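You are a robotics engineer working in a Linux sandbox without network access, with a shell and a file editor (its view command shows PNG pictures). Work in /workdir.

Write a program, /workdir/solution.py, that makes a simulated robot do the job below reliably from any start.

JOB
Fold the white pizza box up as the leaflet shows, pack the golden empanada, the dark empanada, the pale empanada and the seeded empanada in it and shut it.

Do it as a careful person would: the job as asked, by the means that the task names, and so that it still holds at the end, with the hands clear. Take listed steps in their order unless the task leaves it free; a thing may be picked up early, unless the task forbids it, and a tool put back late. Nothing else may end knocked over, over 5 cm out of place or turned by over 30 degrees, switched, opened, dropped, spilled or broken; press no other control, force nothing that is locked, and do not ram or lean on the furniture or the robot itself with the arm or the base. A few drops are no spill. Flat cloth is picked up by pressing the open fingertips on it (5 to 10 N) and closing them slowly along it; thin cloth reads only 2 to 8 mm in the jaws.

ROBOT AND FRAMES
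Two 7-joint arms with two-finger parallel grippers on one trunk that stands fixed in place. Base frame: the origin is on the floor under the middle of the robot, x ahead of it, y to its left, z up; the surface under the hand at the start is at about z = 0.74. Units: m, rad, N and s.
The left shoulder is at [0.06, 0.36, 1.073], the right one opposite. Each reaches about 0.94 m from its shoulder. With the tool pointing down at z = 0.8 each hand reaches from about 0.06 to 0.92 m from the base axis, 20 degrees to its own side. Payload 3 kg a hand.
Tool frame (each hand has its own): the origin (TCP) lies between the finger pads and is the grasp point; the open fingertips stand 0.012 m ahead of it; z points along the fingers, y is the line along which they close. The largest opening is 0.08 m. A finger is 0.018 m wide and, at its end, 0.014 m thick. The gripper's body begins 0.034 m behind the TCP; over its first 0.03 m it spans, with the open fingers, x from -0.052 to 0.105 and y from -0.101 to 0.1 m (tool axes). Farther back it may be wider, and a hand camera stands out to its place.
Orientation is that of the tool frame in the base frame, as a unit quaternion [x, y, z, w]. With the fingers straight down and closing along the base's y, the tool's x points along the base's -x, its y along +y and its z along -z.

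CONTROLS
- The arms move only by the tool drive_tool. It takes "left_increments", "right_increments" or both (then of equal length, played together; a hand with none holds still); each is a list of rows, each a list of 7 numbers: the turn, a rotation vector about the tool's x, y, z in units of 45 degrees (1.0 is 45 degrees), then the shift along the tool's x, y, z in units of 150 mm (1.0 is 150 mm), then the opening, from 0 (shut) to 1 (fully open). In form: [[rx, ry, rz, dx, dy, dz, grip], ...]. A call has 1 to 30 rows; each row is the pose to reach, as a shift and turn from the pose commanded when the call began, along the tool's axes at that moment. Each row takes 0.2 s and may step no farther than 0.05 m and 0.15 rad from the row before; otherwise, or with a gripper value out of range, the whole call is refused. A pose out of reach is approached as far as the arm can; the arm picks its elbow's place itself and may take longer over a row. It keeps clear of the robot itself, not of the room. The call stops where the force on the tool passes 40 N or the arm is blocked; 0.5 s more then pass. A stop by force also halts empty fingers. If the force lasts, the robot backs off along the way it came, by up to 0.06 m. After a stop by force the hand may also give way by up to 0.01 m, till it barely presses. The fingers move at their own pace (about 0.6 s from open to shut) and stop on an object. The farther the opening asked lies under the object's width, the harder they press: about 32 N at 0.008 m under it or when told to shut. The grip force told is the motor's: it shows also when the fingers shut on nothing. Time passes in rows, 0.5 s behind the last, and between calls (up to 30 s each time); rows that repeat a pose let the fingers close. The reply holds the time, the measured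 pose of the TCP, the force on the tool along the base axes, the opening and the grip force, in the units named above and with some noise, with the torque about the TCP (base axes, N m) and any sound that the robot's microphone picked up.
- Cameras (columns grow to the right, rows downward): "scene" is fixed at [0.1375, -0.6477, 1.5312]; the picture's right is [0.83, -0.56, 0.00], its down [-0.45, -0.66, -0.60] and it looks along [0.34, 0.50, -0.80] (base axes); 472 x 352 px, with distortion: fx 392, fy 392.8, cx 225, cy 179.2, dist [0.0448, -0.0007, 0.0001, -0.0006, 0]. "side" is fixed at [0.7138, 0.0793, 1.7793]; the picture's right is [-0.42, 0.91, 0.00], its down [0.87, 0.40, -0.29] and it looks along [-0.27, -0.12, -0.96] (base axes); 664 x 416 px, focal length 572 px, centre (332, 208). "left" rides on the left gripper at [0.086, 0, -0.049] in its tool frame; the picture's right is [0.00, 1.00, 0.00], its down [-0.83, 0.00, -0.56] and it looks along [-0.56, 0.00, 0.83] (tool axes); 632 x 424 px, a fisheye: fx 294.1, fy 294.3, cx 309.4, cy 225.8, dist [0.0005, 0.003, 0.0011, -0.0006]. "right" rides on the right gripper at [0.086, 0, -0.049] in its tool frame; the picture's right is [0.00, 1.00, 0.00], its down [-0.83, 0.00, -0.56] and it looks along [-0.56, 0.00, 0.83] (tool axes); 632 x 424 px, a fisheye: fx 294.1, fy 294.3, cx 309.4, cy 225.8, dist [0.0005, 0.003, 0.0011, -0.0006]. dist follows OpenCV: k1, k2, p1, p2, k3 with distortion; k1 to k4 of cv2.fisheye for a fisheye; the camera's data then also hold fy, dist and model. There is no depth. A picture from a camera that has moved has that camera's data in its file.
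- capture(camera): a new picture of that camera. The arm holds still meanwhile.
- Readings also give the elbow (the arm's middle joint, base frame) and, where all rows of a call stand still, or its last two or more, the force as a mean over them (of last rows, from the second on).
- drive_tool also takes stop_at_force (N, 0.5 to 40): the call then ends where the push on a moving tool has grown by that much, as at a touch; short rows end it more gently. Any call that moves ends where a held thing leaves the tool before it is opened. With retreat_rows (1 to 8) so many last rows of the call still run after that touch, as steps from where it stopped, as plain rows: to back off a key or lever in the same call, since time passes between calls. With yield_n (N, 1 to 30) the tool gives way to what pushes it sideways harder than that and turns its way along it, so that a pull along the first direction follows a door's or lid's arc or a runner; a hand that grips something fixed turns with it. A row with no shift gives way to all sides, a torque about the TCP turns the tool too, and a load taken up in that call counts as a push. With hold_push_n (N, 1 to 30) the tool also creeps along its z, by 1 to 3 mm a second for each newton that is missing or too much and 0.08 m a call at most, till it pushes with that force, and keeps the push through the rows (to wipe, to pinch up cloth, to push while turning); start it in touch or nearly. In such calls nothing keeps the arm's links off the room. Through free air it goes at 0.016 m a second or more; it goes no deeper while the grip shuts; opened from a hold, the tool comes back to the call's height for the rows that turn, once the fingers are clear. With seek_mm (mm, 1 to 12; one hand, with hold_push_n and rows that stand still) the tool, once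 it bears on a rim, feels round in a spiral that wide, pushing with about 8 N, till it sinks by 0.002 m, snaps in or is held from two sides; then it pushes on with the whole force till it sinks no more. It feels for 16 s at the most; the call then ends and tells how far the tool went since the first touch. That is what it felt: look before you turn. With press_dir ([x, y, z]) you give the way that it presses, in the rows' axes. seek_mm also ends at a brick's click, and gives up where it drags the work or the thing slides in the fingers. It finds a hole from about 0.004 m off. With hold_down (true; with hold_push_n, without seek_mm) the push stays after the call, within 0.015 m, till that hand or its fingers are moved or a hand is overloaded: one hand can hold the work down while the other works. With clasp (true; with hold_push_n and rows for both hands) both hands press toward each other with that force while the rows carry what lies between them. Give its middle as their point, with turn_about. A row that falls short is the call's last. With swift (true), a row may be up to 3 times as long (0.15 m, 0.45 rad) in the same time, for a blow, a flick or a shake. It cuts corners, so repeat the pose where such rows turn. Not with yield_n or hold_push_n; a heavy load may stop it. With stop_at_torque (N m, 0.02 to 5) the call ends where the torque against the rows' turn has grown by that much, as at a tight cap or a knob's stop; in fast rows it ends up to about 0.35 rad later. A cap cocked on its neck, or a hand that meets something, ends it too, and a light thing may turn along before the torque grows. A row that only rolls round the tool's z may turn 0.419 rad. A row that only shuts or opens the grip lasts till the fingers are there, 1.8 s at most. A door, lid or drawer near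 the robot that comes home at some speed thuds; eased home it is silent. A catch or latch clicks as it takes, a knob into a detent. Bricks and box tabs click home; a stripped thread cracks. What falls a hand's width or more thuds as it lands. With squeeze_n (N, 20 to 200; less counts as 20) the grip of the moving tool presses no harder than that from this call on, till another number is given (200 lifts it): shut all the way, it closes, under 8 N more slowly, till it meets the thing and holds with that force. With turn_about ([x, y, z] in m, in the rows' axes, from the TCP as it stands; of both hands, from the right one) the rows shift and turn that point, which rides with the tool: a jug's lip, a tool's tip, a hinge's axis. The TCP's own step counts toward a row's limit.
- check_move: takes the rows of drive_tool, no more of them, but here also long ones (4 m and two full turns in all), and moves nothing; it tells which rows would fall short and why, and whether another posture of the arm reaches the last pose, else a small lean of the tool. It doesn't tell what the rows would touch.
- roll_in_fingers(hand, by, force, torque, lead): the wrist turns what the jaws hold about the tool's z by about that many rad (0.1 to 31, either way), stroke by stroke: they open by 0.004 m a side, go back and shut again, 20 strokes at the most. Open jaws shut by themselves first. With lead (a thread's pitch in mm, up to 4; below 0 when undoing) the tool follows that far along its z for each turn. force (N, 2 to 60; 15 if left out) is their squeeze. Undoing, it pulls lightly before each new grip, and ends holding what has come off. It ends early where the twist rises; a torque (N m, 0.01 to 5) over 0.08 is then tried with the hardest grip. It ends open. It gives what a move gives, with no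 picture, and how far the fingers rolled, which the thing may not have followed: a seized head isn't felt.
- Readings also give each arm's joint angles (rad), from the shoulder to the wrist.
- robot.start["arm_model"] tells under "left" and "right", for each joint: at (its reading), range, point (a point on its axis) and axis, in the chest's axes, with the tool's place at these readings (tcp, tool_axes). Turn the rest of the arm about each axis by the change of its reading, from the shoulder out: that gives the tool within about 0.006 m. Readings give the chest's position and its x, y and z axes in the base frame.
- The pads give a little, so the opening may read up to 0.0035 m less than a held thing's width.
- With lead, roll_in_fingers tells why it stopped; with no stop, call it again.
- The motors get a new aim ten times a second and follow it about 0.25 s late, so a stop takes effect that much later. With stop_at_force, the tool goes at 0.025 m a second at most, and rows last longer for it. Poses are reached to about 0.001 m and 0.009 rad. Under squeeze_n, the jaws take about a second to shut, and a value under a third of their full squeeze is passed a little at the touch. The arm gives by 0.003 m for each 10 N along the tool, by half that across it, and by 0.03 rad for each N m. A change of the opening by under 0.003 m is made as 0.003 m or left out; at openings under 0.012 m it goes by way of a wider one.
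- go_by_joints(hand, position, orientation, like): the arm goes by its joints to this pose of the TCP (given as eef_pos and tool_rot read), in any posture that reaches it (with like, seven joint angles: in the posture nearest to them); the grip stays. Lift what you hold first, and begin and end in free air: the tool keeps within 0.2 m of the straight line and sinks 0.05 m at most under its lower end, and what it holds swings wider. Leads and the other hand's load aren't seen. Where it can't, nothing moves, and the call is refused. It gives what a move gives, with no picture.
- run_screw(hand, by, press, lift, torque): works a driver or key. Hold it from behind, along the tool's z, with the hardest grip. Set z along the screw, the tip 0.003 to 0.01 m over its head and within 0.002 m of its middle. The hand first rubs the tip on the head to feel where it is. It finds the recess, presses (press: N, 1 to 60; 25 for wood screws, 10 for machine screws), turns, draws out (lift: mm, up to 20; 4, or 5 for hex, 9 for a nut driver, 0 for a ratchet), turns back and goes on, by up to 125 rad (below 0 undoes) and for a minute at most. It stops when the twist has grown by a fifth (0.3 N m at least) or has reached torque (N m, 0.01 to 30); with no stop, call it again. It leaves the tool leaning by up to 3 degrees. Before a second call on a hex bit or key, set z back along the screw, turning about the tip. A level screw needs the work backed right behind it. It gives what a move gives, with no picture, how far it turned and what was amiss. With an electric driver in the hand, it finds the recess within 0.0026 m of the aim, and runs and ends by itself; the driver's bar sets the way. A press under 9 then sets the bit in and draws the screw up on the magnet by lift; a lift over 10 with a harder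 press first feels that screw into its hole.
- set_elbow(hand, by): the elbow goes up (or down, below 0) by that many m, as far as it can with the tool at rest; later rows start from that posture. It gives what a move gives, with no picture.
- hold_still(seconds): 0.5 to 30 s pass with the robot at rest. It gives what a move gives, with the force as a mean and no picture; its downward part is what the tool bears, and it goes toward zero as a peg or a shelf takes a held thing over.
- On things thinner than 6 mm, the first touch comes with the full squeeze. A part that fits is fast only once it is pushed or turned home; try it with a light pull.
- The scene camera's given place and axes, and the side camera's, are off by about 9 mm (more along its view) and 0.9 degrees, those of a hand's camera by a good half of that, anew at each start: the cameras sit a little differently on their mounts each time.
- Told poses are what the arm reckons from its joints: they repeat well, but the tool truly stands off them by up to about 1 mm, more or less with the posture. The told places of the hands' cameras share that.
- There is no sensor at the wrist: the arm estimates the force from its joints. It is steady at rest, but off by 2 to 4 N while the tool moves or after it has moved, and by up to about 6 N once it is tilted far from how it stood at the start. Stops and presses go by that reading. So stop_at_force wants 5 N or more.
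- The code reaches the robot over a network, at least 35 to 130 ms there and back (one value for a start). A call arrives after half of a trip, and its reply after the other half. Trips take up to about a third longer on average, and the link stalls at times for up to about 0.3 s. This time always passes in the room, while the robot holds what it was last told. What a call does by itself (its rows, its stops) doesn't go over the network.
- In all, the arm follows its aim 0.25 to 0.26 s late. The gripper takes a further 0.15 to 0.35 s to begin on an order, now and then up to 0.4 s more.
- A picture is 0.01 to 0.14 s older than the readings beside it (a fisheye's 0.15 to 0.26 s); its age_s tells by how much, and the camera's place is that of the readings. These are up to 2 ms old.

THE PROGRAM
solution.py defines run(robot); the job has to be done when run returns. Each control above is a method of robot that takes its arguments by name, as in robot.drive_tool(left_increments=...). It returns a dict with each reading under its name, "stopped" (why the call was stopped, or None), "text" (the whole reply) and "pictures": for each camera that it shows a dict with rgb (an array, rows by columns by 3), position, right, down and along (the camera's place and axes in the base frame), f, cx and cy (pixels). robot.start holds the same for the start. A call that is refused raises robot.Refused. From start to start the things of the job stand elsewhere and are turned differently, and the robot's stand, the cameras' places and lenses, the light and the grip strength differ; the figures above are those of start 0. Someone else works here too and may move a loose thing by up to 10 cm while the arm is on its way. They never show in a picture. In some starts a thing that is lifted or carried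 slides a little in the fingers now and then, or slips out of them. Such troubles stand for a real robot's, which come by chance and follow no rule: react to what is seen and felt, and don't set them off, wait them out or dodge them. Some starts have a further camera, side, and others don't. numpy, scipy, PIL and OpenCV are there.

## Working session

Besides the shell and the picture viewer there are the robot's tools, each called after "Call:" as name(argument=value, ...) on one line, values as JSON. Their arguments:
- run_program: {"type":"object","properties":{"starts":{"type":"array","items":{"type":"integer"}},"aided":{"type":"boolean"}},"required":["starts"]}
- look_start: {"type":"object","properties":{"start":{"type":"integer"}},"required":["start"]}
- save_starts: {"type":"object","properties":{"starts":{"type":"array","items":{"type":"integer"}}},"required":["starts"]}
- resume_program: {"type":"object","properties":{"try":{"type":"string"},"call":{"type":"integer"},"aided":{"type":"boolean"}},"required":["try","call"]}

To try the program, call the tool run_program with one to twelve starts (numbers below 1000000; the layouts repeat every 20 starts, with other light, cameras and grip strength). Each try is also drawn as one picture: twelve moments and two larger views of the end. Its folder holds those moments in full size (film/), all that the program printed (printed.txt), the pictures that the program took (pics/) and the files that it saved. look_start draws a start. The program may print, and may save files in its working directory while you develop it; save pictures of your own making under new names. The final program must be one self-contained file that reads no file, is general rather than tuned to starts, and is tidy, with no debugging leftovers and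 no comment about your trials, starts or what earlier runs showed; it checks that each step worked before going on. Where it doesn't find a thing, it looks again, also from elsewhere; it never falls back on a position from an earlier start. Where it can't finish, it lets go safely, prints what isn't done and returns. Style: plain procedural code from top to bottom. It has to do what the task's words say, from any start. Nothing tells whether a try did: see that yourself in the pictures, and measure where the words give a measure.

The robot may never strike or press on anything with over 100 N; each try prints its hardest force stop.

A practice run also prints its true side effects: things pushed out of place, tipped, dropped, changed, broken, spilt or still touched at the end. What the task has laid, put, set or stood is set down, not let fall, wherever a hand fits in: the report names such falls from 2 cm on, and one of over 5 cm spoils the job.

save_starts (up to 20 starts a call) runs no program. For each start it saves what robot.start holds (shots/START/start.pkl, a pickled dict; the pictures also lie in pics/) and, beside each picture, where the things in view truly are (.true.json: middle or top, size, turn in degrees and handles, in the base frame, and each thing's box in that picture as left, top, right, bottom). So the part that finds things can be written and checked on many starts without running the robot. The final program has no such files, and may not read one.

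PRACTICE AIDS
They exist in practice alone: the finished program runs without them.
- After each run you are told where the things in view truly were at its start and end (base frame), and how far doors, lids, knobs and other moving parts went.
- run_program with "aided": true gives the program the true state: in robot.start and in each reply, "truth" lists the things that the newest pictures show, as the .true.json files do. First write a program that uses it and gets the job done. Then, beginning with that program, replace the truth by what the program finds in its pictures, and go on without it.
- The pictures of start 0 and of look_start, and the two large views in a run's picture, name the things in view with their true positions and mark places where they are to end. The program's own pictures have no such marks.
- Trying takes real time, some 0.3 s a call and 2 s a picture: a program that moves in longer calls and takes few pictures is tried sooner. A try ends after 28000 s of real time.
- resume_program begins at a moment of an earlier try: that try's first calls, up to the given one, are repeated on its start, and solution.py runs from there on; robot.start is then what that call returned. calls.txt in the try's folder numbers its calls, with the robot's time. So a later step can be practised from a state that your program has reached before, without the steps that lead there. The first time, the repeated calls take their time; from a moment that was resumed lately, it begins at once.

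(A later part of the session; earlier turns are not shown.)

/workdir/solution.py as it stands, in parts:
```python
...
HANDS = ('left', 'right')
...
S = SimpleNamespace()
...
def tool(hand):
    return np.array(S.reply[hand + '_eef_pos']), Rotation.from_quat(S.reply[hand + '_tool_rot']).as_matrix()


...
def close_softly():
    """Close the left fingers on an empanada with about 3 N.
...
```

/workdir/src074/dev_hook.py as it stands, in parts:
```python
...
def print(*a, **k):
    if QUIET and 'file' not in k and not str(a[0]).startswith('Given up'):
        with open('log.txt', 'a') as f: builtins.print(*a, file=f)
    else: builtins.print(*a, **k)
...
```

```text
truly, at the end (base frame, m): white pizza box middle [0.501, -0.083, 0.741], turned -176.0 degrees; golden empanada middle [0.551, -0.117, 0.756], turned 179.0 degrees; white pizza box inside top [0.501, -0.084, 0.743], turned -176.0 degrees; dark empanada middle [0.459, -0.122, 0.756], turned 2.0 degrees; pale empanada middle [0.548, -0.047, 0.756], turned -175.0 degrees; seeded empanada middle [0.454, -0.054, 0.756], turned 0.0 degrees; white pizza box lid middle [0.502, -0.09, 0.789], turned to 94.5 degrees (shut 90.0, open 0.0); serving board middle [0.503, 0.238, 0.747], turned -109.0 degrees; white pizza box wall top middle [0.495, 0.006, 0.793], turned to 81.9 degrees (shut 90.0, open 0.0); white pizza box right lid wing middle [0.405, -0.094, 0.769], turned to 90.6 degrees (shut 90.0, open 0.0); white pizza box right side middle [0.4, -0.089, 0.767], turned to 90.0 degrees (shut 90.0, open 0.0); white pizza box right front ear middle [0.423, 0.001, 0.767], turned to 89.6 degrees (shut 90.0, open 0.0); white pizza box inner wall middle [0.496, 0.002, 0.768], turned to 97.2 degrees (shut 90.0, open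 0.0); white pizza box lid flap middle [0.496, -0.003, 0.765], turned to 85.3 degrees (shut 90.0, open 0.0); white pizza box front wall middle [0.495, 0.009, 0.767], turned to 89.5 degrees (shut 90.0, open 0.0); white pizza box back wall middle [0.508, -0.175, 0.767], turned to 87.7 degrees (shut 90.0, open 0.0)
truly, parts that move: white pizza box back wall turns from 90 (shut) to 0 (open) degrees: -0 at the start, -0.4 to 90.5 on the way, 87.7 at the end; white pizza box front wall turns from 90 (shut) to 0 (open) degrees: -0 at the start, -0 to 90.7 on the way, 89.5 at the end; white pizza box right side turns from 90 (shut) to 0 (open) degrees: 0 at the start, 0 to 148.6 on the way, 90 at the end; white pizza box left side turns from 90 (shut) to 0 (open) degrees: 0 at the start, 0 to 147.8 on the way, 89.6 at the end; white pizza box wall top turns from 90 (shut) to 0 (open) degrees: -0 at the start, -0 to 97.8 on the way, 81.9 at the end; white pizza box right back ear turns from 90 (shut) to 0 (open) degrees: 0 at the start, -35.9 to 148 on the way, 89.5 at the end; white pizza box right front ear turns from 90 (shut) to 0 (open) degrees: -0 at the start, -36 to 141.6 on the way, 89.6 at the end; white pizza box inner wall turns from 90 (shut) to 0 (open) degrees: -0 at the start, -0 to 108.3 on the way, 97.2 at the end
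the empanada is no longer there

start 118: the program ran to its end; ended at 1186 s after 651 calls; force stops 1, the hardest at 40 N; side effects: none; picture: runs/076_start118/film.png
truly, at the start (base frame, m): white pizza box middle [0.542, -0.082, 0.741], turned 177.0 degrees; golden empanada middle [0.731, 0.349, 0.767], turned -169.0 degrees; white pizza box inside top [0.542, -0.084, 0.743], turned 177.0 degrees; dark empanada middle [0.708, 0.426, 0.767], turned -162.0 degrees; pale empanada middle [0.613, 0.318, 0.767], turned -160.0 degrees; seeded empanada middle [0.594, 0.396, 0.767], turned -167.0 degrees; white pizza box left side middle [0.669, -0.088, 0.741], turned to 0.0 degrees (shut 90.0, open 0.0); white pizza box left back ear middle [0.663, -0.205, 0.741], turned to 0.0 degrees (shut 90.0, open 0.0); white pizza box back wall middle [0.537, -0.199, 0.741], turned to -0.0 degrees (shut 90.0, open 0.0); white pizza box left front ear middle [0.675, 0.029, 0.741], turned to -0.0 degrees (shut 90.0, open 0.0); white pizza box front wall middle [0.548, 0.035, 0.741], turned to -0.0 degrees (shut 90.0, open 0.0); white pizza box wall top middle [0.55, 0.064, 0.741], turned to -0.0 degrees (shut 90.0, open 0.0); white pizza box left lid wing middle [0.648, -0.32, 0.741], turned to 0.0 degrees (shut 90.0, open 0.0); white pizza box lid middle [0.531, -0.311, 0.741], turned to 0.0 degrees (shut 90.0, open 0.0); white pizza box right side middle [0.415, -0.076, 0.741], turned to 0.0 degrees (shut 90.0, open 0.0); white pizza box inner wall middle [0.551, 0.092, 0.741], turned to -0.0 degrees (shut 90.0, open 0.0)
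truly, at the end (base frame, m): white pizza box middle [0.503, -0.086, 0.741], turned -175.0 degrees; golden empanada middle [0.55, -0.12, 0.756], turned -179.0 degrees; white pizza box inside top [0.503, -0.087, 0.743], turned -175.0 degrees; dark empanada middle [0.462, -0.127, 0.756], turned 3.0 degrees; pale empanada middle [0.546, -0.052, 0.756], turned -175.0 degrees; seeded empanada middle [0.458, -0.059, 0.756], turned 3.0 degrees; white pizza box lid middle [0.503, -0.093, 0.789], turned to 94.5 degrees (shut 90.0, open 0.0); white pizza box wall top middle [0.496, 0.003, 0.793], turned to 81.3 degrees (shut 90.0, open 0.0); white pizza box right lid wing middle [0.407, -0.098, 0.769], turned to 91.2 degrees (shut 90.0, open 0.0); white pizza box right side middle [0.401, -0.094, 0.767], turned to 89.8 degrees (shut 90.0, open 0.0); white pizza box right front ear middle [0.424, -0.003, 0.767], turned to 89.6 degrees (shut 90.0, open 0.0); white pizza box right back ear middle [0.437, -0.18, 0.767], turned to 89.5 degrees (shut 90.0, open 0.0); white pizza box inner wall middle [0.496, -0.001, 0.768], turned to 97.8 degrees (shut 90.0, open 0.0); white pizza box lid flap middle [0.496, -0.006, 0.765], turned to 85.3 degrees (shut 90.0, open 0.0); white pizza box front wall middle [0.495, 0.006, 0.767], turned to 89.5 degrees (shut 90.0, open 0.0); white pizza box back wall middle [0.51, -0.178, 0.767], turned to 87.7 degrees (shut 90.0, open 0.0)
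truly, parts that move: white pizza box left side turns from 90 (shut) to 0 (open) degrees: 0 at the start, 0 to 147.4 on the way, 89.6 at the end; white pizza box left back ear turns from 90 (shut) to 0 (open) degrees: 0 at the start, -30.1 to 146.6 on the way, 89.6 at the end; white pizza box back wall turns from 90 (shut) to 0 (open) degrees: -0 at the start, -0.3 to 90.5 on the way, 87.7 at the end; white pizza box left front ear turns from 90 (shut) to 0 (open) degrees: -0 at the start, -30.2 to 144.3 on the way, 89.6 at the end; white pizza box front wall turns from 90 (shut) to 0 (open) degrees: -0 at the start, -0 to 90.6 on the way, 89.5 at the end; white pizza box wall top turns from 90 (shut) to 0 (open) degrees: -0 at the start, -0 to 98.4 on the way, 81.3 at the end; white pizza box left lid wing turns from 90 (shut) to 0 (open) degrees: 0 at the start, 0 to 156.2 on the way, 89.9 at the end; white pizza box lid turns from 90 (shut) to 0 (open) degrees: 0 at the start, -1.5 to 94.5 on the way, 94.5 at the end
the box does not slide
the box has moved

start 119: the program ran to its end; ended at 1237 s after 678 calls; force stops 0; side effects: baked empanada broken; picture: runs/076_start119/film.png
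truly, at the start (base frame, m): white pizza box middle [0.445, -0.238, 0.741], turned 179.0 degrees; golden empanada middle [0.462, 0.132, 0.767], turned 3.0 degrees; white pizza box inside top [0.445, -0.239, 0.743], turned 179.0 degrees; dark empanada middle [0.473, 0.052, 0.767], turned 10.0 degrees; pale empanada middle [0.583, 0.145, 0.767], turned 12.0 degrees; seeded empanada middle [0.591, 0.065, 0.767], turned 5.0 degrees; white pizza box left side middle [0.573, -0.24, 0.741], turned to 0.0 degrees (shut 90.0, open 0.0); white pizza box left back ear middle [0.57, -0.356, 0.741], turned to 0.0 degrees (shut 90.0, open 0.0); leaflet middle [0.777, -0.36, 0.873], turned -99.0 degrees; white pizza box left front ear middle [0.574, -0.122, 0.741], turned to -0.0 degrees (shut 90.0, open 0.0); white pizza box back wall middle [0.443, -0.355, 0.741], turned to -0.0 degrees (shut 90.0, open 0.0); white pizza box front wall middle [0.447, -0.12, 0.741], turned to -0.0 degrees (shut 90.0, open 0.0); serving board middle [0.527, 0.096, 0.747], turned -83.0 degrees; white pizza box wall top middle [0.448, -0.091, 0.741], turned to -0.0 degrees (shut 90.0, open 0.0); white pizza box left lid wing middle [0.558, -0.472, 0.741], turned to 0.0 degrees (shut 90.0, open 0.0); white pizza box inner wall middle [0.448, -0.063, 0.741], turned to -0.0 degrees (shut 90.0, open 0.0)
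truly, at the end (base frame, m): white pizza box middle [0.494, -0.127, 0.741], turned -176.0 degrees; golden empanada middle [0.541, -0.161, 0.756], turned 180.0 degrees; white pizza box inside top [0.494, -0.128, 0.743], turned -176.0 degrees; dark empanada middle [0.454, -0.165, 0.756], turned 2.0 degrees; pale empanada middle [0.539, -0.092, 0.756], turned -176.0 degrees; seeded empanada middle [0.448, -0.098, 0.756], turned 2.0 degrees; white pizza box lid middle [0.494, -0.134, 0.789], turned to 94.5 degrees (shut 90.0, open 0.0); white pizza box wall top middle [0.488, -0.038, 0.793], turned to 80.6 degrees (shut 90.0, open 0.0); white pizza box right lid wing middle [0.397, -0.138, 0.769], turned to 91.0 degrees (shut 90.0, open 0.0); white pizza box right side middle [0.392, -0.134, 0.767], turned to 89.9 degrees (shut 90.0, open 0.0); white pizza box right front ear middle [0.415, -0.043, 0.767], turned to 89.6 degrees (shut 90.0, open 0.0); white pizza box inner wall middle [0.488, -0.042, 0.769], turned to 98.5 degrees (shut 90.0, open 0.0); white pizza box lid flap middle [0.488, -0.047, 0.765], turned to 85.3 degrees (shut 90.0, open 0.0); white pizza box front wall middle [0.487, -0.035, 0.767], turned to 89.5 degrees (shut 90.0, open 0.0); white pizza box back wall middle [0.5, -0.219, 0.767], turned to 87.7 degrees (shut 90.0, open 0.0); white pizza box left lid wing middle [0.591, -0.124, 0.769], turned to 90.2 degrees (shut 90.0, open 0.0)
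truly, parts that move: white pizza box left side turns from 90 (shut) to 0 (open) degrees: 0 at the start, 0 to 149 on the way, 89.6 at the end; white pizza box left back ear turns from 90 (shut) to 0 (open) degrees: 0 at the start, -37.3 to 148.3 on the way, 89.5 at the end; white pizza box left front ear turns from 90 (shut) to 0 (open) degrees: -0 at the start, -37.4 to 144.4 on the way, 89.6 at the end; white pizza box back wall turns from 90 (shut) to 0 (open) degrees: -0 at the start, -0.8 to 90.5 on the way, 87.7 at the end; white pizza box front wall turns from 90 (shut) to 0 (open) degrees: -0 at the start, -2.4 to 90.6 on the way, 89.5 at the end; white pizza box wall top turns from 90 (shut) to 0 (open) degrees: -0 at the start, -0 to 97.9 on the way, 80.6 at the end; white pizza box left lid wing turns from 90 (shut) to 0 (open) degrees: 0 at the start, 0 to 156.6 on the way, 90.2 at the end; white pizza box inner wall turns from 90 (shut) to 0 (open) degrees: -0 at the start, -0 to 109.6 on the way, 98.5 at the end

start 125: the program ran to its end; ended at 1468 s after 772 calls; force stops 3, the hardest at 40 N; side effects: none; picture: runs/076_start125/film.png
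truly, at the start (base frame, m): white pizza box middle [0.459, -0.329, 0.741], turned 15.0 degrees; golden empanada middle [0.533, 0.225, 0.767], turned 49.0 degrees; white pizza box inside top [0.458, -0.327, 0.743], turned 15.0 degrees; dark empanada middle [0.598, 0.179, 0.767], turned 56.0 degrees; pale empanada middle [0.607, 0.322, 0.767], turned 58.0 degrees; seeded empanada middle [0.67, 0.273, 0.767], turned 51.0 degrees; serving board middle [0.603, 0.247, 0.747], turned -37.0 degrees; leaflet middle [0.838, -0.195, 0.873], turned -89.0 degrees; white pizza box right side middle [0.581, -0.295, 0.741], turned to 0.0 degrees (shut 90.0, open 0.0); white pizza box right back ear middle [0.55, -0.183, 0.741], turned to 0.0 degrees (shut 90.0, open 0.0); white pizza box right front ear middle [0.612, -0.409, 0.741], turned to -0.0 degrees (shut 90.0, open 0.0); white pizza box back wall middle [0.428, -0.216, 0.741], turned to -0.0 degrees (shut 90.0, open 0.0); white pizza box right lid wing middle [0.51, -0.074, 0.741], turned to 0.0 degrees (shut 90.0, open 0.0); white pizza box front wall middle [0.49, -0.442, 0.741], turned to -0.0 degrees (shut 90.0, open 0.0); white pizza box wall top middle [0.497, -0.47, 0.741], turned to -0.0 degrees (shut 90.0, open 0.0); white pizza box inner wall middle [0.505, -0.497, 0.741], turned to -0.0 degrees (shut 90.0, open 0.0)
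truly, at the end (base frame, m): white pizza box middle [0.503, -0.082, 0.741], turned -176.0 degrees; golden empanada middle [0.551, -0.117, 0.756], turned -179.0 degrees; white pizza box inside top [0.503, -0.084, 0.743], turned -176.0 degrees; dark empanada middle [0.46, -0.122, 0.756], turned 4.0 degrees; pale empanada middle [0.547, -0.048, 0.756], turned -178.0 degrees; seeded empanada middle [0.454, -0.054, 0.756], turned 5.0 degrees; white pizza box lid middle [0.503, -0.089, 0.789], turned to 94.5 degrees (shut 90.0, open 0.0); white pizza box wall top middle [0.497, 0.006, 0.793], turned to 81.2 degrees (shut 90.0, open 0.0); white pizza box right lid wing middle [0.407, -0.093, 0.769], turned to 92.1 degrees (shut 90.0, open 0.0); white pizza box right side middle [0.401, -0.089, 0.767], turned to 89.7 degrees (shut 90.0, open 0.0); white pizza box right front ear middle [0.424, 0.001, 0.767], turned to 89.6 degrees (shut 90.0, open 0.0); white pizza box right back ear middle [0.436, -0.175, 0.767], turned to 89.5 degrees (shut 90.0, open 0.0); white pizza box inner wall middle [0.497, 0.002, 0.768], turned to 97.9 degrees (shut 90.0, open 0.0); white pizza box lid flap middle [0.497, -0.002, 0.765], turned to 85.3 degrees (shut 90.0, open 0.0); white pizza box front wall middle [0.496, 0.009, 0.767], turned to 89.5 degrees (shut 90.0, open 0.0); white pizza box back wall middle [0.509, -0.175, 0.767], turned to 87.7 degrees (shut 90.0, open 0.0)
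truly, parts that move: white pizza box right side turns from 90 (shut) to 0 (open) degrees: 0 at the start, 0 to 146.9 on the way, 89.7 at the end; white pizza box right back ear turns from 90 (shut) to 0 (open) degrees: 0 at the start, -28.1 to 150 on the way, 89.5 at the end; white pizza box right front ear turns from 90 (shut) to 0 (open) degrees: -0 at the start, -28.2 to 142.4 on the way, 89.6 at the end; white pizza box back wall turns from 90 (shut) to 0 (open) degrees: -0 at the start, -0.5 to 90.5 on the way, 87.7 at the end; white pizza box right lid wing turns from 90 (shut) to 0 (open) degrees: 0 at the start, 0 to 155.6 on the way, 92.1 at the end; white pizza box front wall turns from 90 (shut) to 0 (open) degrees: -0 at the start, -0 to 90.9 on the way, 89.5 at the end; white pizza box wall top turns from 90 (shut) to 0 (open) degrees: -0 at the start, -0 to 97.5 on the way, 81.2 at the end; white pizza box inner wall turns from 90 (shut) to 0 (open) degrees: -0 at the start, -0 to 109.3 on the way, 97.9 at the end
the box does not slide
the box does not slide
the box does not slide
the empanada has slipped out
the box has moved

start 129: the program ran to its end; ended at 1244 s after 692 calls; force stops 0; side effects: none; picture: runs/076_start129/film.png
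truly, at the start (base frame, m): white pizza box middle [0.634, -0.238, 0.742], turned 162.0 degrees; golden empanada middle [0.71, 0.08, 0.767], turned 179.0 degrees; white pizza box inside top [0.633, -0.24, 0.743], turned 162.0 degrees; dark empanada middle [0.705, 0.16, 0.767], turned -174.0 degrees; pale empanada middle [0.589, 0.075, 0.767], turned -172.0 degrees; seeded empanada middle [0.586, 0.155, 0.767], turned -179.0 degrees; white pizza box back wall middle [0.598, -0.35, 0.742], turned to -0.0 degrees (shut 90.0, open 0.0); white pizza box right side middle [0.513, -0.199, 0.742], turned to -0.0 degrees (shut 90.0, open 0.0); white pizza box front wall middle [0.67, -0.126, 0.742], turned to -0.0 degrees (shut 90.0, open 0.0); serving board middle [0.648, 0.12, 0.747], turned 93.0 degrees; white pizza box left side middle [0.755, -0.277, 0.742], turned to -0.0 degrees (shut 90.0, open 0.0); white pizza box wall top middle [0.678, -0.099, 0.741], turned to 0.0 degrees (shut 90.0, open 0.0); white pizza box right back ear middle [0.478, -0.311, 0.742], turned to 0.0 degrees (shut 90.0, open 0.0); white pizza box right front ear middle [0.549, -0.088, 0.742], turned to -0.0 degrees (shut 90.0, open 0.0); white pizza box left back ear middle [0.72, -0.388, 0.742], turned to 0.0 degrees (shut 90.0, open 0.0); white pizza box inner wall middle [0.687, -0.072, 0.741], turned to 0.0 degrees (shut 90.0, open 0.0)
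truly, at the end (base frame, m): white pizza box middle [0.501, -0.093, 0.741], turned -176.0 degrees; golden empanada middle [0.546, -0.128, 0.756], turned 177.0 degrees; white pizza box inside top [0.502, -0.094, 0.743], turned -176.0 degrees; dark empanada middle [0.46, -0.132, 0.756], turned 10.0 degrees; pale empanada middle [0.545, -0.057, 0.756], turned -172.0 degrees; seeded empanada middle [0.458, -0.063, 0.756], turned 2.0 degrees; white pizza box lid middle [0.502, -0.1, 0.789], turned to 94.5 degrees (shut 90.0, open 0.0); white pizza box wall top middle [0.495, -0.004, 0.793], turned to 81.6 degrees (shut 90.0, open 0.0); white pizza box right lid wing middle [0.405, -0.105, 0.769], turned to 90.8 degrees (shut 90.0, open 0.0); white pizza box right side middle [0.4, -0.101, 0.767], turned to 89.8 degrees (shut 90.0, open 0.0); white pizza box right front ear middle [0.422, -0.01, 0.767], turned to 89.6 degrees (shut 90.0, open 0.0); white pizza box inner wall middle [0.495, -0.008, 0.768], turned to 97.6 degrees (shut 90.0, open 0.0); white pizza box lid flap middle [0.495, -0.013, 0.765], turned to 85.3 degrees (shut 90.0, open 0.0); white pizza box front wall middle [0.494, -0.001, 0.767], turned to 89.5 degrees (shut 90.0, open 0.0); white pizza box back wall middle [0.509, -0.185, 0.767], turned to 87.7 degrees (shut 90.0, open 0.0); white pizza box left lid wing middle [0.598, -0.09, 0.769], turned to 89.9 degrees (shut 90.0, open 0.0)
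truly, parts that move: white pizza box back wall turns from 90 (shut) to 0 (open) degrees: -0 at the start, -0.3 to 90.5 on the way, 87.7 at the end; white pizza box right side turns from 90 (shut) to 0 (open) degrees: -0 at the start, -0 to 147.2 on the way, 89.8 at the end; white pizza box front wall turns from 90 (shut) to 0 (open) degrees: -0 at the start, -0 to 90.8 on the way, 89.5 at the end; white pizza box left side turns from 90 (shut) to 0 (open) degrees: -0 at the start, -0 to 147.2 on the way, 89.6 at the end; white pizza box wall top turns from 90 (shut) to 0 (open) degrees: 0 at the start, -0.1 to 98.1 on the way, 81.6 at the end; white pizza box right back ear turns from 90 (shut) to 0 (open) degrees: 0 at the start, -29.7 to 147.9 on the way, 89.5 at the end; white pizza box right front ear turns from 90 (shut) to 0 (open) degrees: -0 at the start, -29.7 to 142.1 on the way, 89.6 at the end; white pizza box left back ear turns from 90 (shut) to 0 (open) degrees: 0 at the start, -29.3 to 148.4 on the way, 89.6 at the end
the box has moved
the box has moved

start 132: the program ran to its end; ended at 1390 s after 732 calls; force stops 0; side effects: none; picture: runs/076_start132/film.png
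truly, at the start (base frame, m): white pizza box middle [0.387, -0.203, 0.741], turned -177.0 degrees; golden empanada middle [0.463, 0.184, 0.767], turned -44.0 degrees; white pizza box inside top [0.387, -0.204, 0.743], turned -177.0 degrees; dark empanada middle [0.413, 0.122, 0.767], turned -37.0 degrees; pale empanada middle [0.556, 0.105, 0.767], turned -35.0 degrees; seeded empanada middle [0.503, 0.045, 0.767], turned -42.0 degrees; white pizza box back wall middle [0.394, -0.32, 0.741], turned to -0.0 degrees (shut 90.0, open 0.0); white pizza box left back ear middle [0.52, -0.312, 0.741], turned to 0.0 degrees (shut 90.0, open 0.0); white pizza box left side middle [0.514, -0.196, 0.741], turned to 0.0 degrees (shut 90.0, open 0.0); serving board middle [0.481, 0.113, 0.747], turned -130.0 degrees; white pizza box lid middle [0.4, -0.432, 0.741], turned to 0.0 degrees (shut 90.0, open 0.0); white pizza box left lid wing middle [0.517, -0.429, 0.741], turned to 0.0 degrees (shut 90.0, open 0.0); white pizza box right back ear middle [0.267, -0.326, 0.741], turned to 0.0 degrees (shut 90.0, open 0.0); white pizza box right side middle [0.26, -0.21, 0.741], turned to 0.0 degrees (shut 90.0, open 0.0); white pizza box front wall middle [0.381, -0.086, 0.741], turned to -0.0 degrees (shut 90.0, open 0.0); white pizza box left front ear middle [0.508, -0.078, 0.741], turned to -0.0 degrees (shut 90.0, open 0.0)
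truly, at the end (base frame, m): white pizza box middle [0.464, -0.152, 0.741], turned -178.0 degrees; golden empanada middle [0.509, -0.188, 0.756], turned 179.0 degrees; white pizza box inside top [0.464, -0.153, 0.743], turned -178.0 degrees; dark empanada middle [0.42, -0.19, 0.756], turned 2.0 degrees; pale empanada middle [0.51, -0.119, 0.756], turned -177.0 degrees; seeded empanada middle [0.418, -0.121, 0.756], turned -3.0 degrees; white pizza box lid middle [0.464, -0.158, 0.789], turned to 94.0 degrees (shut 90.0, open 0.0); white pizza box wall top middle [0.461, -0.063, 0.793], turned to 80.0 degrees (shut 90.0, open 0.0); white pizza box right lid wing middle [0.367, -0.159, 0.769], turned to 91.3 degrees (shut 90.0, open 0.0); white pizza box right side middle [0.362, -0.155, 0.767], turned to 89.6 degrees (shut 90.0, open 0.0); white pizza box right front ear middle [0.389, -0.066, 0.767], turned to 89.6 degrees (shut 90.0, open 0.0); white pizza box inner wall middle [0.461, -0.067, 0.769], turned to 99.1 degrees (shut 90.0, open 0.0); white pizza box lid flap middle [0.461, -0.071, 0.765], turned to 85.9 degrees (shut 90.0, open 0.0); white pizza box front wall middle [0.461, -0.06, 0.767], turned to 89.5 degrees (shut 90.0, open 0.0); white pizza box back wall middle [0.467, -0.244, 0.767], turned to 88.2 degrees (shut 90.0, open 0.0); white pizza box left lid wing middle [0.561, -0.153, 0.769], turned to 89.8 degrees (shut 90.0, open 0.0)
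truly, parts that move: white pizza box back wall turns from 90 (shut) to 0 (open) degrees: -0 at the start, -0.4 to 90.5 on the way, 88.2 at the end; white pizza box left back ear turns from 90 (shut) to 0 (open) degrees: 0 at the start, -27.9 to 147.2 on the way, 90.4 at the end; white pizza box left side turns from 90 (shut) to 0 (open) degrees: 0 at the start, 0 to 146.8 on the way, 89.6 at the end; white pizza box lid turns from 90 (shut) to 0 (open) degrees: 0 at the start, -1.6 to 94 on the way, 94 at the end; white pizza box left lid wing turns from 90 (shut) to 0 (open) degrees: 0 at the start, 0 to 156.1 on the way, 89.8 at the end; white pizza box right back ear turns from 90 (shut) to 0 (open) degrees: 0 at the start, -29 to 148.4 on the way, 89.5 at the end; white pizza box right side turns from 90 (shut) to 0 (open) degrees: 0 at the start, 0 to 147.1 on the way, 89.6 at the end; white pizza box front wall turns from 90 (shut) to 0 (open) degrees: -0 at the start, -0 to 90.8 on the way, 89.5 at the end
the empanada has slipped out
the empanada had to be pushed clear first

start 137: the program ran to its end; ended at 1134 s after 615 calls; force stops 0; side effects: none; picture: runs/076_start137/film.png
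truly, at the start (base frame, m): white pizza box middle [0.524, -0.198, 0.741], turned -164.0 degrees; golden empanada middle [0.461, 0.298, 0.767], turned -23.0 degrees; white pizza box inside top [0.525, -0.2, 0.743], turned -164.0 degrees; dark empanada middle [0.436, 0.222, 0.767], turned -16.0 degrees; pale empanada middle [0.575, 0.257, 0.767], turned -14.0 degrees; seeded empanada middle [0.547, 0.182, 0.767], turned -21.0 degrees; white pizza box left side middle [0.646, -0.163, 0.741], turned to 0.0 degrees (shut 90.0, open 0.0); white pizza box front wall middle [0.491, -0.086, 0.741], turned to -0.0 degrees (shut 90.0, open 0.0); white pizza box left front ear middle [0.613, -0.05, 0.741], turned to -0.0 degrees (shut 90.0, open 0.0); white pizza box back wall middle [0.557, -0.311, 0.741], turned to -0.0 degrees (shut 90.0, open 0.0); white pizza box wall top middle [0.483, -0.058, 0.741], turned to -0.0 degrees (shut 90.0, open 0.0); white pizza box left back ear middle [0.679, -0.275, 0.741], turned to 0.0 degrees (shut 90.0, open 0.0); white pizza box inner wall middle [0.476, -0.031, 0.741], turned to -0.0 degrees (shut 90.0, open 0.0); white pizza box right side middle [0.402, -0.234, 0.741], turned to 0.0 degrees (shut 90.0, open 0.0); serving board middle [0.503, 0.238, 0.747], turned -109.0 degrees; white pizza box right front ear middle [0.369, -0.121, 0.741], turned to -0.0 degrees (shut 90.0, open 0.0)
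truly, at the end (base frame, m): white pizza box middle [0.502, -0.083, 0.741], turned -176.0 degrees; golden empanada middle [0.553, -0.117, 0.756], turned -173.0 degrees; white pizza box inside top [0.502, -0.085, 0.743], turned -176.0 degrees; dark empanada middle [0.461, -0.123, 0.756], turned 1.0 degrees; pale empanada middle [0.547, -0.049, 0.756], turned -175.0 degrees; seeded empanada middle [0.456, -0.055, 0.756], turned 0.0 degrees; white pizza box lid middle [0.503, -0.09, 0.789], turned to 94.5 degrees (shut 90.0, open 0.0); serving board middle [0.503, 0.238, 0.747], turned -109.0 degrees; white pizza box wall top middle [0.496, 0.005, 0.793], turned to 81.0 degrees (shut 90.0, open 0.0); white pizza box right lid wing middle [0.406, -0.094, 0.769], turned to 91.4 degrees (shut 90.0, open 0.0); white pizza box right side middle [0.401, -0.09, 0.767], turned to 89.9 degrees (shut 90.0, open 0.0); white pizza box right front ear middle [0.424, 0.0, 0.767], turned to 89.6 degrees (shut 90.0, open 0.0); white pizza box inner wall middle [0.496, 0.001, 0.768], turned to 98.1 degrees (shut 90.0, open 0.0); white pizza box lid flap middle [0.496, -0.003, 0.765], turned to 85.3 degrees (shut 90.0, open 0.0); white pizza box front wall middle [0.496, 0.009, 0.767], turned to 89.5 degrees (shut 90.0, open 0.0); white pizza box back wall middle [0.509, -0.175, 0.767], turned to 87.7 degrees (shut 90.0, open 0.0)
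truly, parts that move: white pizza box left side turns from 90 (shut) to 0 (open) degrees: 0 at the start, 0 to 147.4 on the way, 89.6 at the end; white pizza box front wall turns from 90 (shut) to 0 (open) degrees: -0 at the start, -0 to 90.9 on the way, 89.5 at the end; white pizza box left front ear turns from 90 (shut) to 0 (open) degrees: -0 at the start, -30.6 to 142 on the way, 89.6 at the end; white pizza box back wall turns from 90 (shut) to 0 (open) degrees: -0 at the start, -0.3 to 90.5 on the way, 87.7 at the end; white pizza box wall top turns from 90 (shut) to 0 (open) degrees: -0 at the start, -0 to 98 on the way, 81 at the end; white pizza box left back ear turns from 90 (shut) to 0 (open) degrees: 0 at the start, -30.5 to 147.9 on the way, 89.7 at the end; white pizza box inner wall turns from 90 (shut) to 0 (open) degrees: -0 at the start, -0 to 109.4 on the way, 98.1 at the end; white pizza box right side turns from 90 (shut) to 0 (open) degrees: 0 at the start, 0 to 147.6 on the way, 89.9 at the end
```

```bash
cd /workdir; python3 - <<'E'
import re
L=[l.split() for l in open('runs/076_start119/calls.txt')]
prev=0; out=[]
for n,t,_,name in [l[:4] for l in L]:
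    t=float(t); n=int(n)
    if n>=495: out.append(f"{n}:{name[:4]}{t-prev:.1f}")
    prev=t
print(' '.join(out))
E
ls runs/076_start119/pics | grep -v json | tail -32 | tr '\n' ' '; cat runs/076_start119/pics/$(ls runs/076_start119/pics | grep json | tail -1)
```

```text
495:driv1.9 496:hold1.1 497:capt0.1 498:driv5.7 499:go_b0.8 500:driv4.1 501:hold1.1 502:capt0.1 503:driv2.9 504:hold1.1 505:capt0.0 506:driv3.3 507:hold1.1 508:capt0.1 509:driv1.9 510:hold1.1 511:capt0.1 512:driv0.9 513:driv3.8 514:driv0.8 515:driv1.2 516:driv1.4 517:driv1.0 518:driv1.2 519:driv1.3 520:hold1.2 521:driv0.9 522:driv5.8 523:driv2.4 524:driv2.2 525:driv1.1 526:driv1.0 527:driv1.7 528:driv5.8 529:hold1.1 530:capt0.1 531:driv2.8 532:hold1.1 533:capt0.1 534:driv7.5 535:hold1.1 536:capt0.1 537:driv1.9 538:hold1.1 539:capt0.0 540:driv1.0 541:driv3.7 542:driv0.8 543:driv1.3 544:driv1.3 545:driv1.2 546:driv1.2 547:driv1.3 548:hold1.2 549:driv0.9 550:driv1.8 551:driv2.2 552:driv2.2 553:driv1.0 554:driv0.9 555:driv1.6 556:driv5.8 557:hold1.1 558:capt0.1 559:driv2.8 560:hold1.1 561:capt0.1 562:driv3.4 563:hold1.1 564:capt0.1 565:driv2.2 566:hold1.0 567:capt0.1 568:driv1.0 569:driv3.7 570:driv0.8 571:driv1.3 572:driv1.3 573:driv1.2 574:driv1.3 575:driv1.3 576:hold1.2 577:driv0.8 578:driv5.8 579:driv2.1 580:driv2.2 581:driv1.0 582:driv0.9 583:driv1.6 584:driv5.8 585:hold1.1 586:capt0.1 587:driv2.8 588:hold1.1 589:capt0.1 590:driv3.4 591:hold1.1 592:capt0.1 593:driv1.9 594:hold1.1 595:capt0.1 596:driv0.9 597:driv3.8 598:driv0.8 599:driv1.3 600:driv0.9 601:driv1.3 602:driv1.3 603:driv1.1 604:driv0.8 605:hold1.1 606:hold1.2 607:driv1.2 608:driv1.0 609:driv1.2 610:driv0.9 611:driv1.0 612:driv1.3 613:hold1.2 614:hold1.2 615:driv1.1 616:driv1.2 617:driv1.3 618:driv1.0 619:driv1.2 620:driv1.2 621:hold1.2 622:hold1.2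 623:driv1.2 624:driv0.9 625:driv1.3 626:driv1.3 627:driv1.3 628:driv1.3 629:driv1.2 630:hold1.2 631:driv0.8 632:driv1.8 633:driv1.9 634:driv2.2 635:driv1.2 636:driv1.0 637:driv1.6 638:driv1.8 639:hold1.1 640:capt0.0 641:driv2.9 642:hold1.1 643:capt0.1 644:driv4.5 645:go_b0.9 646:driv4.8 647:driv4.2 648:driv1.2 649:driv1.2 650:driv0.8 651:hold1.0 652:capt0.1 653:hold1.1 654:capt0.1 655:driv1.4 656:driv6.6 657:driv1.2 658:driv1.0 659:driv1.8 660:driv1.7 661:driv1.4 662:driv1.4 663:driv1.8 664:driv0.8 665:driv0.7 666:driv0.8 667:hold8.6 668:driv1.6 669:driv1.6 670:driv1.7 671:driv3.4 672:go_b1.0 673:driv4.1 674:hold1.1 675:capt0.1 676:driv1.8 677:hold1.1 678:capt0.1
478_left.png 496_right.png 499_right.png 507_right.png 521_right.png 524_right.png 532_right.png 534_left.png 548_right.png 551_right.png 557_left.png 560_left.png 563_left.png 566_left.png 586_left.png 589_left.png 592_left.png 595_left.png 614_left.png 617_left.png 621_left.png 624_left.png 643_left.png 646_left.png 649_left.png 652_left.png 698_left.png 701_left.png 711_right.png 713_left.png 734_right.png 738_right.png {"position": [0.3526, -0.1309, 1.1674], "right": [-0.0713, 0.9975, -0.0042], "down": [0.8692, 0.0641, 0.4903], "along": [0.4892, 0.0313, -0.8715], "f": 294.1, "cx": 309.4, "cy": 225.8, "fy": 294.3, "dist": [0.0005, 0.003, 0.0011, -0.0006], "model": "fisheye", "age_s": 0.195}
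```

```bash
cd /workdir && cat cl.py cf.py ce.py jumps.py | head -80; cat src/dev_g.py
```

```text
import pickle,sys,numpy as np
from scipy.spatial.transform import Rotation as R
np.set_printoptions(precision=3,suppress=True,linewidth=220)
C=pickle.load(open(f'/workdir/runs/{sys.argv[1]}/calls.pkl','rb')); h=sys.argv[2]; a,b=int(sys.argv[3]),int(sys.argv[4])
for c in C:
    if a<=c['n']<=b:
        r=c['r']; M=R.from_quat(r[h+'_tool_rot']).as_matrix()
        print(c['n'],c['name'][:5],[s for s in c['stack'] if s not in('drive','move','g')][-2:],np.array(r[h+'_eef_pos']),f"yaw{np.degrees(np.arctan2(M[1,0],M[0,0]))%360:.0f}",'f',np.round(r[h+'_ft_force']).astype(int),f"w{r[h+'_width']*1000:.1f}/{r[h+'_grasp_force']:.1f}",'q',np.round(r[h+'_joint angles'],2),'e',np.round(r[h+'_elbow'],2),(c['extra'] or [''])[0][:40])
exec(open('/workdir/vt.py').read())
C=pickle.load(open(f'/workdir/runs/{sys.argv[1]}/calls.pkl','rb')); a,b=int(sys.argv[2]),int(sys.argv[3]); only=sys.argv[4].split(',')
for c in C:
    if a<=c['n']<=b:
        r=c['r']; S.box=c['box']; T=c['T']; bb=truebox(T) if 'box' in T else None
        hs=' '.join(f"{h[0].upper()}{np.round(to_box(np.array(r[h + '_eef_pos']) + Rotation.from_quat(r[h + '_tool_rot']).as_matrix()[:, 2] * TIP) * 1000, 1)}f{np.round(np.array(r[h + '_ft_force']) @ box_axes()).astype(int)}w{r[h + '_width'] * 1000:.0f}" for h in HANDS)
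        A={k:v for k,v in trueangles(T).items() if SHORT[k] in only}
        print(c['n'],[s for s in c['stack'] if s not in('drive','move','g')][-1][:9],fmt(A),'' if bb is None else f'b{np.round(in_box(bb)[:2] * 1000).astype(int)}{wrap(bb[2] - S.box[2]):.0f}',hs.replace('  ',' ').replace('[ ','[').replace('  ',' '),(c['extra'] or [''])[0][:30])
import pickle,sys,numpy as np
from scipy.spatial.transform import Rotation as R
np.set_printoptions(precision=4,suppress=True,linewidth=220)
C=pickle.load(open(f'/workdir/runs/{sys.argv[1]}/calls.pkl','rb')); name=sys.argv[2]
for a,b in zip(sys.argv[3::2],sys.argv[4::2]):
  for c in C:
    if int(a)<=c['n']<=int(b):
        r=c['r']; M=R.from_quat(r['left_tool_rot']).as_matrix(); p=np.array(r['left_eef_pos']); e=[v for k,v in c['T'].items() if name in k]
        t=f"rel{np.round((np.array(e[0]['centre'])-p)@M*1000).astype(int)} y{(e[0]['yaw']-np.degrees(np.arctan2(M[1,0],M[0,0]))+90)%180-90:.0f} t{e[0]['tilt']}" if e else ''
        print(c['n'],f"{r['time']:.1f}",[s for s in c['stack'] if s not in('drive','move','g')][-1][:6],p,np.round(r['left_ft_force']).astype(int),f"w{r['left_width']*1000:.1f}/{r['left_grasp_force']:.1f}",t,(c['extra'] or [''])[0][:20])
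  print()
import pickle,glob,numpy as np,sys
for d in sorted(glob.glob(f'/workdir/runs/{sys.argv[1]}*/calls.pkl')):
    C=pickle.load(open(d,'rb')); last={}
    for c in C:
        for k,v in c['T'].items():
            if k in('box','leaflet','serving board') or 'empanada' in k:
                p=np.array(v['centre'])
                if k in last and np.linalg.norm((p-last[k][0])[:2])>.015 and not (k=='box' and 'slide' in c['stack']) and not ('empanada' in k and 'put' in c['stack']) and c['n']-last[k][1]<(8 if k=='box' else 900) and not ('empanada' in k and p[2]<.76 and last[k][0][2]<.76):
                    print(d[-21:-10],k,last[k][1],c['n'],last[k][0],p,[s for s in c['stack'] if s not in('drive','move','g')][-3:])
                last[k]=p,c['n']
QUIET = True
def do_job(to_do):
    S.mount = {h: np.zeros(6) for h in HANDS}; S.table_edge = 0.2
    park('right', 0.26)
    T = view_from('left', (0.5, 0.22), 0.42).T
    b = T['serving board']; S.board = np.array([*b['centre'][:2], b['yaw']]); S.box = np.array([5., 5, 180])
    rng = np.random.default_rng(int(b['centre'][0] * 1e4))
    for k, name in enumerate(KINDS):
        e = T[name + ' empanada']; place = np.array([*e['centre'][:2], e['yaw']])
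        yaw = hand_yaw(place)
        fly('left', over(place, CARRY, yaw, 0.066), CARRY)
        move('left', over(place, BOARD_TOP + 0.035, yaw))
        for trial in range(16):
            h = (0.014, 0.011, 0.008, 0.005)[trial] if k == 0 and trial < 4 else 0.002
            drive({'left': [over(place, BOARD_TOP + h, yaw)]}, step=0.004)
            ws = []
            for o in (0.0615, 0.058, 0.0547, rng.uniform(0.0502, 0.0518)):
                grip('left', o); ws.append(S.reply['left_width'] * 1000)
            wait(0.5); ws.append(S.reply['left_width'] * 1000)
            off = np.array(ws) - ws[-1]; w0 = ws[-1] + np.mean(off - np.round(off))
            fr = rng.uniform(0.55, 1.0) if h == 0.002 else 0.68
            stop = drive({'left': [(None, None, (w0 - 3 - fr) / 1000)]}); a = S.reply['left_width'] * 1000, S.reply['left_grasp_force']; wait(0.6)
            print('TRIAL', k, h * 1000, f"{w0:.2f} {fr:.2f} {a[0]:.1f} {a[1]:.1f} {S.reply['left_width']*1000:.1f} {S.reply['left_grasp_force']:.1f} {(S.reply['left_eef_pos'][2] - TABLE - TIP - BOARD_TOP) * 1000:.1f}", *np.round(ws, 1))
            grip('left', 0.065)
            if a[0] < 45 or a[1] > 8: break
        rise('left', CARRY)
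```

```bash
cd /workdir && cat > src/dev_r.py <<'E'
def run(robot):
    S.robot, S.reply, S.clicks = robot, robot.start, 0
    S.aim = {hand: (*tool(hand), 0.066) for hand in HANDS}
    real = robot.drive_tool
    class R:
        Refused = robot.Refused
        def drive_tool(s, **k):
            r = robot.drive_tool(**k); show(r, k['left_increments'][-1][6] * 80); return r
        def hold_still(s, **k):
            r = robot.hold_still(**k); show(r, 0); return r
    def show(r, ask):
        e = [t for t in r.get('truth') or [] if 'seeded' in t['name']]
        print(f"{r['time']:.1f} ask {ask:.2f} w {r['left_width']*1000:.2f} g {r['left_grasp_force']:.1f}", np.round(r['left_eef_pos'], 4), np.round(r['left_ft_force'], 0), r['stopped'], [(t['centre'], t['yaw'], t.get('tilt')) for t in e])
    show(robot.start, 0)
    S.robot = R()
    try: close_softly()
    except Trouble as t: print(t)
E
cd src; cat [a-c]_*.py d_see.py [e-z]_*.py dev_r.py > ../solution.py; cd ..; python3 -m py_compile solution.py; python3 ce.py 074_start43 '' 560 575 | cut -c1-200
```

```text
560 1071.6 lower [0.7429 0.2316 0.7679] [2 0 2] w65.9/0.0 rel[  38 -395   26] y36 t0 
561 1072.5 grip [0.743  0.2316 0.7681] [2 0 2] w65.9/0.1 rel[  38 -395   26] y36 t0 
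562 1074.1 grip [0.743  0.2317 0.7681] [2 0 2] w62.8/0.1 rel[  38 -395   26] y36 t0 
563 1075.1 grip [0.743  0.2317 0.7681] [2 0 2] w58.9/0.1 rel[  38 -395   26] y36 t0 
564 1076.5 grip [0.743  0.2317 0.7681] [2 0 2] w55.0/0.0 rel[  38 -395   26] y36 t0 
565 1077.9 grip [0.743  0.2317 0.7681] [2 0 2] w50.7/0.2 rel[  38 -395   26] y36 t0 
566 1079.3 grip [0.743  0.2317 0.7682] [2 0 2] w43.7/22.4 rel[  38 -395   26] y36 t0 stopped in row 1 (le
567 1080.7 grip [0.7431 0.2317 0.7682] [2 0 2] w46.8/0.1 rel[  38 -395   26] y36 t0 
568 1081.9 wait [0.7431 0.2317 0.7682] [2 0 2] w46.8/0.1 rel[  38 -395   26] y36 t0 
569 1083.1 wait [0.7431 0.2317 0.7682] [2 0 2] w46.8/0.1 rel[  38 -395   26] y36 t0 
570 1084.4 grip [0.7426 0.2326 0.7683] [2 0 2] w65.9/0.1 rel[  37 -396   27] y36 t0 
571 1085.7 grip [0.7433 0.2318 0.7683] [ 2 -1  2] w61.6/0.0 rel[  38 -396   27] y36 t0 
572 1087.1 grip [0.7433 0.2318 0.7683] [ 2 -1  2] w57.7/0.1 rel[  38 -396   27] y36 t0 
573 1088.4 grip [0.7433 0.2319 0.7683] [ 2 -1  2] w53.8/0.1 rel[  39 -396   27] y36 t0 
574 1089.8 grip [0.7433 0.2318 0.7683] [ 2 -1  2] w49.9/0.0 rel[  39 -396   27] y36 t0 
575 1091.2 grip [0.7433 0.2319 0.7683] [ 2 -1  2] w46.0/1.6 rel[  39 -396   27] y36 t0 
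```

Call:
resume_program(try="076_start119", call=597, aided=true)

```text
start 119: the program ran to its end; ended at 1123 s after 7 calls; force stops 0; side effects: baked empanada is still touched; picture: runs/077_start119/film.png
truly, at the start (base frame, m): white pizza box middle [0.445, -0.238, 0.741], turned 179.0 degrees; golden empanada middle [0.462, 0.132, 0.767], turned 3.0 degrees; white pizza box inside top [0.445, -0.239, 0.743], turned 179.0 degrees; dark empanada middle [0.473, 0.052, 0.767], turned 10.0 degrees; pale empanada middle [0.583, 0.145, 0.767], turned 12.0 degrees; seeded empanada middle [0.591, 0.065, 0.767], turned 5.0 degrees; white pizza box left side middle [0.573, -0.24, 0.741], turned to 0.0 degrees (shut 90.0, open 0.0); white pizza box left back ear middle [0.57, -0.356, 0.741], turned to 0.0 degrees (shut 90.0, open 0.0); leaflet middle [0.777, -0.36, 0.873], turned -99.0 degrees; white pizza box left front ear middle [0.574, -0.122, 0.741], turned to -0.0 degrees (shut 90.0, open 0.0); white pizza box back wall middle [0.443, -0.355, 0.741], turned to -0.0 degrees (shut 90.0, open 0.0); white pizza box front wall middle [0.447, -0.12, 0.741], turned to -0.0 degrees (shut 90.0, open 0.0); serving board middle [0.527, 0.096, 0.747], turned -83.0 degrees; white pizza box wall top middle [0.448, -0.091, 0.741], turned to -0.0 degrees (shut 90.0, open 0.0); white pizza box left lid wing middle [0.558, -0.472, 0.741], turned to 0.0 degrees (shut 90.0, open 0.0); white pizza box inner wall middle [0.448, -0.063, 0.741], turned to -0.0 degrees (shut 90.0, open 0.0)
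truly, at the end (base frame, m): white pizza box middle [0.493, -0.124, 0.741], turned -176.0 degrees; golden empanada middle [0.541, -0.158, 0.756], turned 180.0 degrees; white pizza box inside top [0.493, -0.126, 0.743], turned -176.0 degrees; dark empanada middle [0.454, -0.163, 0.756], turned 2.0 degrees; pale empanada middle [0.539, -0.09, 0.756], turned -176.0 degrees; seeded empanada middle [0.59, 0.067, 0.767], turned 6.0 degrees; serving board middle [0.527, 0.096, 0.747], turned -83.0 degrees; white pizza box left front ear middle [0.56, -0.031, 0.768], turned to 89.6 degrees (shut 90.0, open 0.0); white pizza box front wall middle [0.487, -0.032, 0.767], turned to 89.5 degrees (shut 90.0, open 0.0); white pizza box wall top middle [0.487, -0.036, 0.793], turned to 80.4 degrees (shut 90.0, open 0.0); white pizza box inner wall middle [0.487, -0.039, 0.769], turned to 98.7 degrees (shut 90.0, open 0.0); white pizza box left side middle [0.595, -0.117, 0.767], turned to 89.0 degrees (shut 90.0, open 0.0); white pizza box right front ear middle [0.415, -0.041, 0.767], turned to 89.6 degrees (shut 90.0, open 0.0); white pizza box lid flap middle [0.512, -0.393, 0.887], turned to 75.4 degrees (shut 90.0, open 0.0); white pizza box left back ear middle [0.573, -0.209, 0.767], turned to 85.8 degrees (shut 90.0, open 0.0); white pizza box right side middle [0.392, -0.131, 0.767], turned to 89.9 degrees (shut 90.0, open 0.0)
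truly, parts that move: white pizza box left side turns from 90 (shut) to 0 (open) degrees: 0 at the start, 0 to 149 on the way, 89 at the end; white pizza box left back ear turns from 90 (shut) to 0 (open) degrees: 0 at the start, -37.3 to 148.3 on the way, 85.8 at the end; white pizza box left front ear turns from 90 (shut) to 0 (open) degrees: -0 at the start, -37.4 to 144.4 on the way, 89.6 at the end; white pizza box back wall turns from 90 (shut) to 0 (open) degrees: -0 at the start, -0.8 to 34.5 on the way, 34.4 at the end; white pizza box front wall turns from 90 (shut) to 0 (open) degrees: -0 at the start, -2.4 to 90.6 on the way, 89.5 at the end; white pizza box wall top turns from 90 (shut) to 0 (open) degrees: -0 at the start, -0 to 97.9 on the way, 80.4 at the end; white pizza box left lid wing turns from 90 (shut) to 0 (open) degrees: 0 at the start, 0 to 156.6 on the way, 90.2 at the end; white pizza box inner wall turns from 90 (shut) to 0 (open) degrees: -0 at the start, -0 to 109.6 on the way, 98.7 at the end
1114.9 ask 0.00 w 65.90 g 0.1 [0.5905 0.0668 0.7683] [-2.  2. -0.] None [([0.591, 0.065, 0.767], 5.0, 0)]
1115.7 ask 66.00 w 65.90 g 0.0 [0.5904 0.0668 0.7682] [-2.  2. -0.] None [([0.591, 0.065, 0.767], 5.0, 0)]
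1117.0 ask 62.30 w 62.50 g 0.0 [0.5905 0.0668 0.7683] [-2.  2. -0.] None [([0.591, 0.065, 0.767], 5.0, 0)]
1117.9 ask 58.60 w 58.80 g 0.1 [0.5905 0.0668 0.7683] [-2.  2. -0.] None [([0.591, 0.065, 0.767], 5.0, 0)]
1119.2 ask 54.90 w 54.80 g 0.1 [0.5905 0.0668 0.7683] [-2.  2. -0.] None [([0.591, 0.065, 0.767], 5.0, 0)]
1120.5 ask 51.20 w 50.70 g 0.4 [0.5905 0.0668 0.7683] [-2.  2. -0.] None [([0.59, 0.066, 0.767], 5.0, 0)]
1121.8 ask 47.07 w 47.70 g 3.5 [0.5905 0.0668 0.7683] [-2.  2.  0.] None [([0.59, 0.067, 0.767], 6.0, 0)]
1123.0 ask 0.00 w 47.70 g 3.1 [0.5905 0.0668 0.7683] [-2.  2.  0.] None [([0.59, 0.067, 0.767], 6.0, 0)]
```

```bash
cd /workdir && grep -l squeeze_n runs/*/solution.py | head -20; cat runs/073*/log.txt | grep TRIAL | awk '{print $4,$5,$6,$7,$8,$9,"|",$11,$12,$13,$14,$15, "h",$3}' | sort -k2,2n > /tmp/trials.txt; wc -l /tmp/trials.txt; awk '$4>7 || $3<45' /tmp/trials.txt
```

```text
738 /tmp/trials.txt
51.24 0.56 42.0 15.7 47.7 0.1 | 61.2 58.2 55.2 51.3 51.3 h 2.0
49.92 0.84 46.3 9.4 46.3 1.4 | 61.9 58.0 54.9 49.9 49.9 h 2.0
50.52 0.86 46.6 7.3 46.6 6.7 | 61.4 57.4 54.6 50.6 50.6 h 2.0
50.08 0.96 42.5 18.8 46.6 1.2 | 62.2 58.1 55.1 50.0 50.0 h 2.0
```

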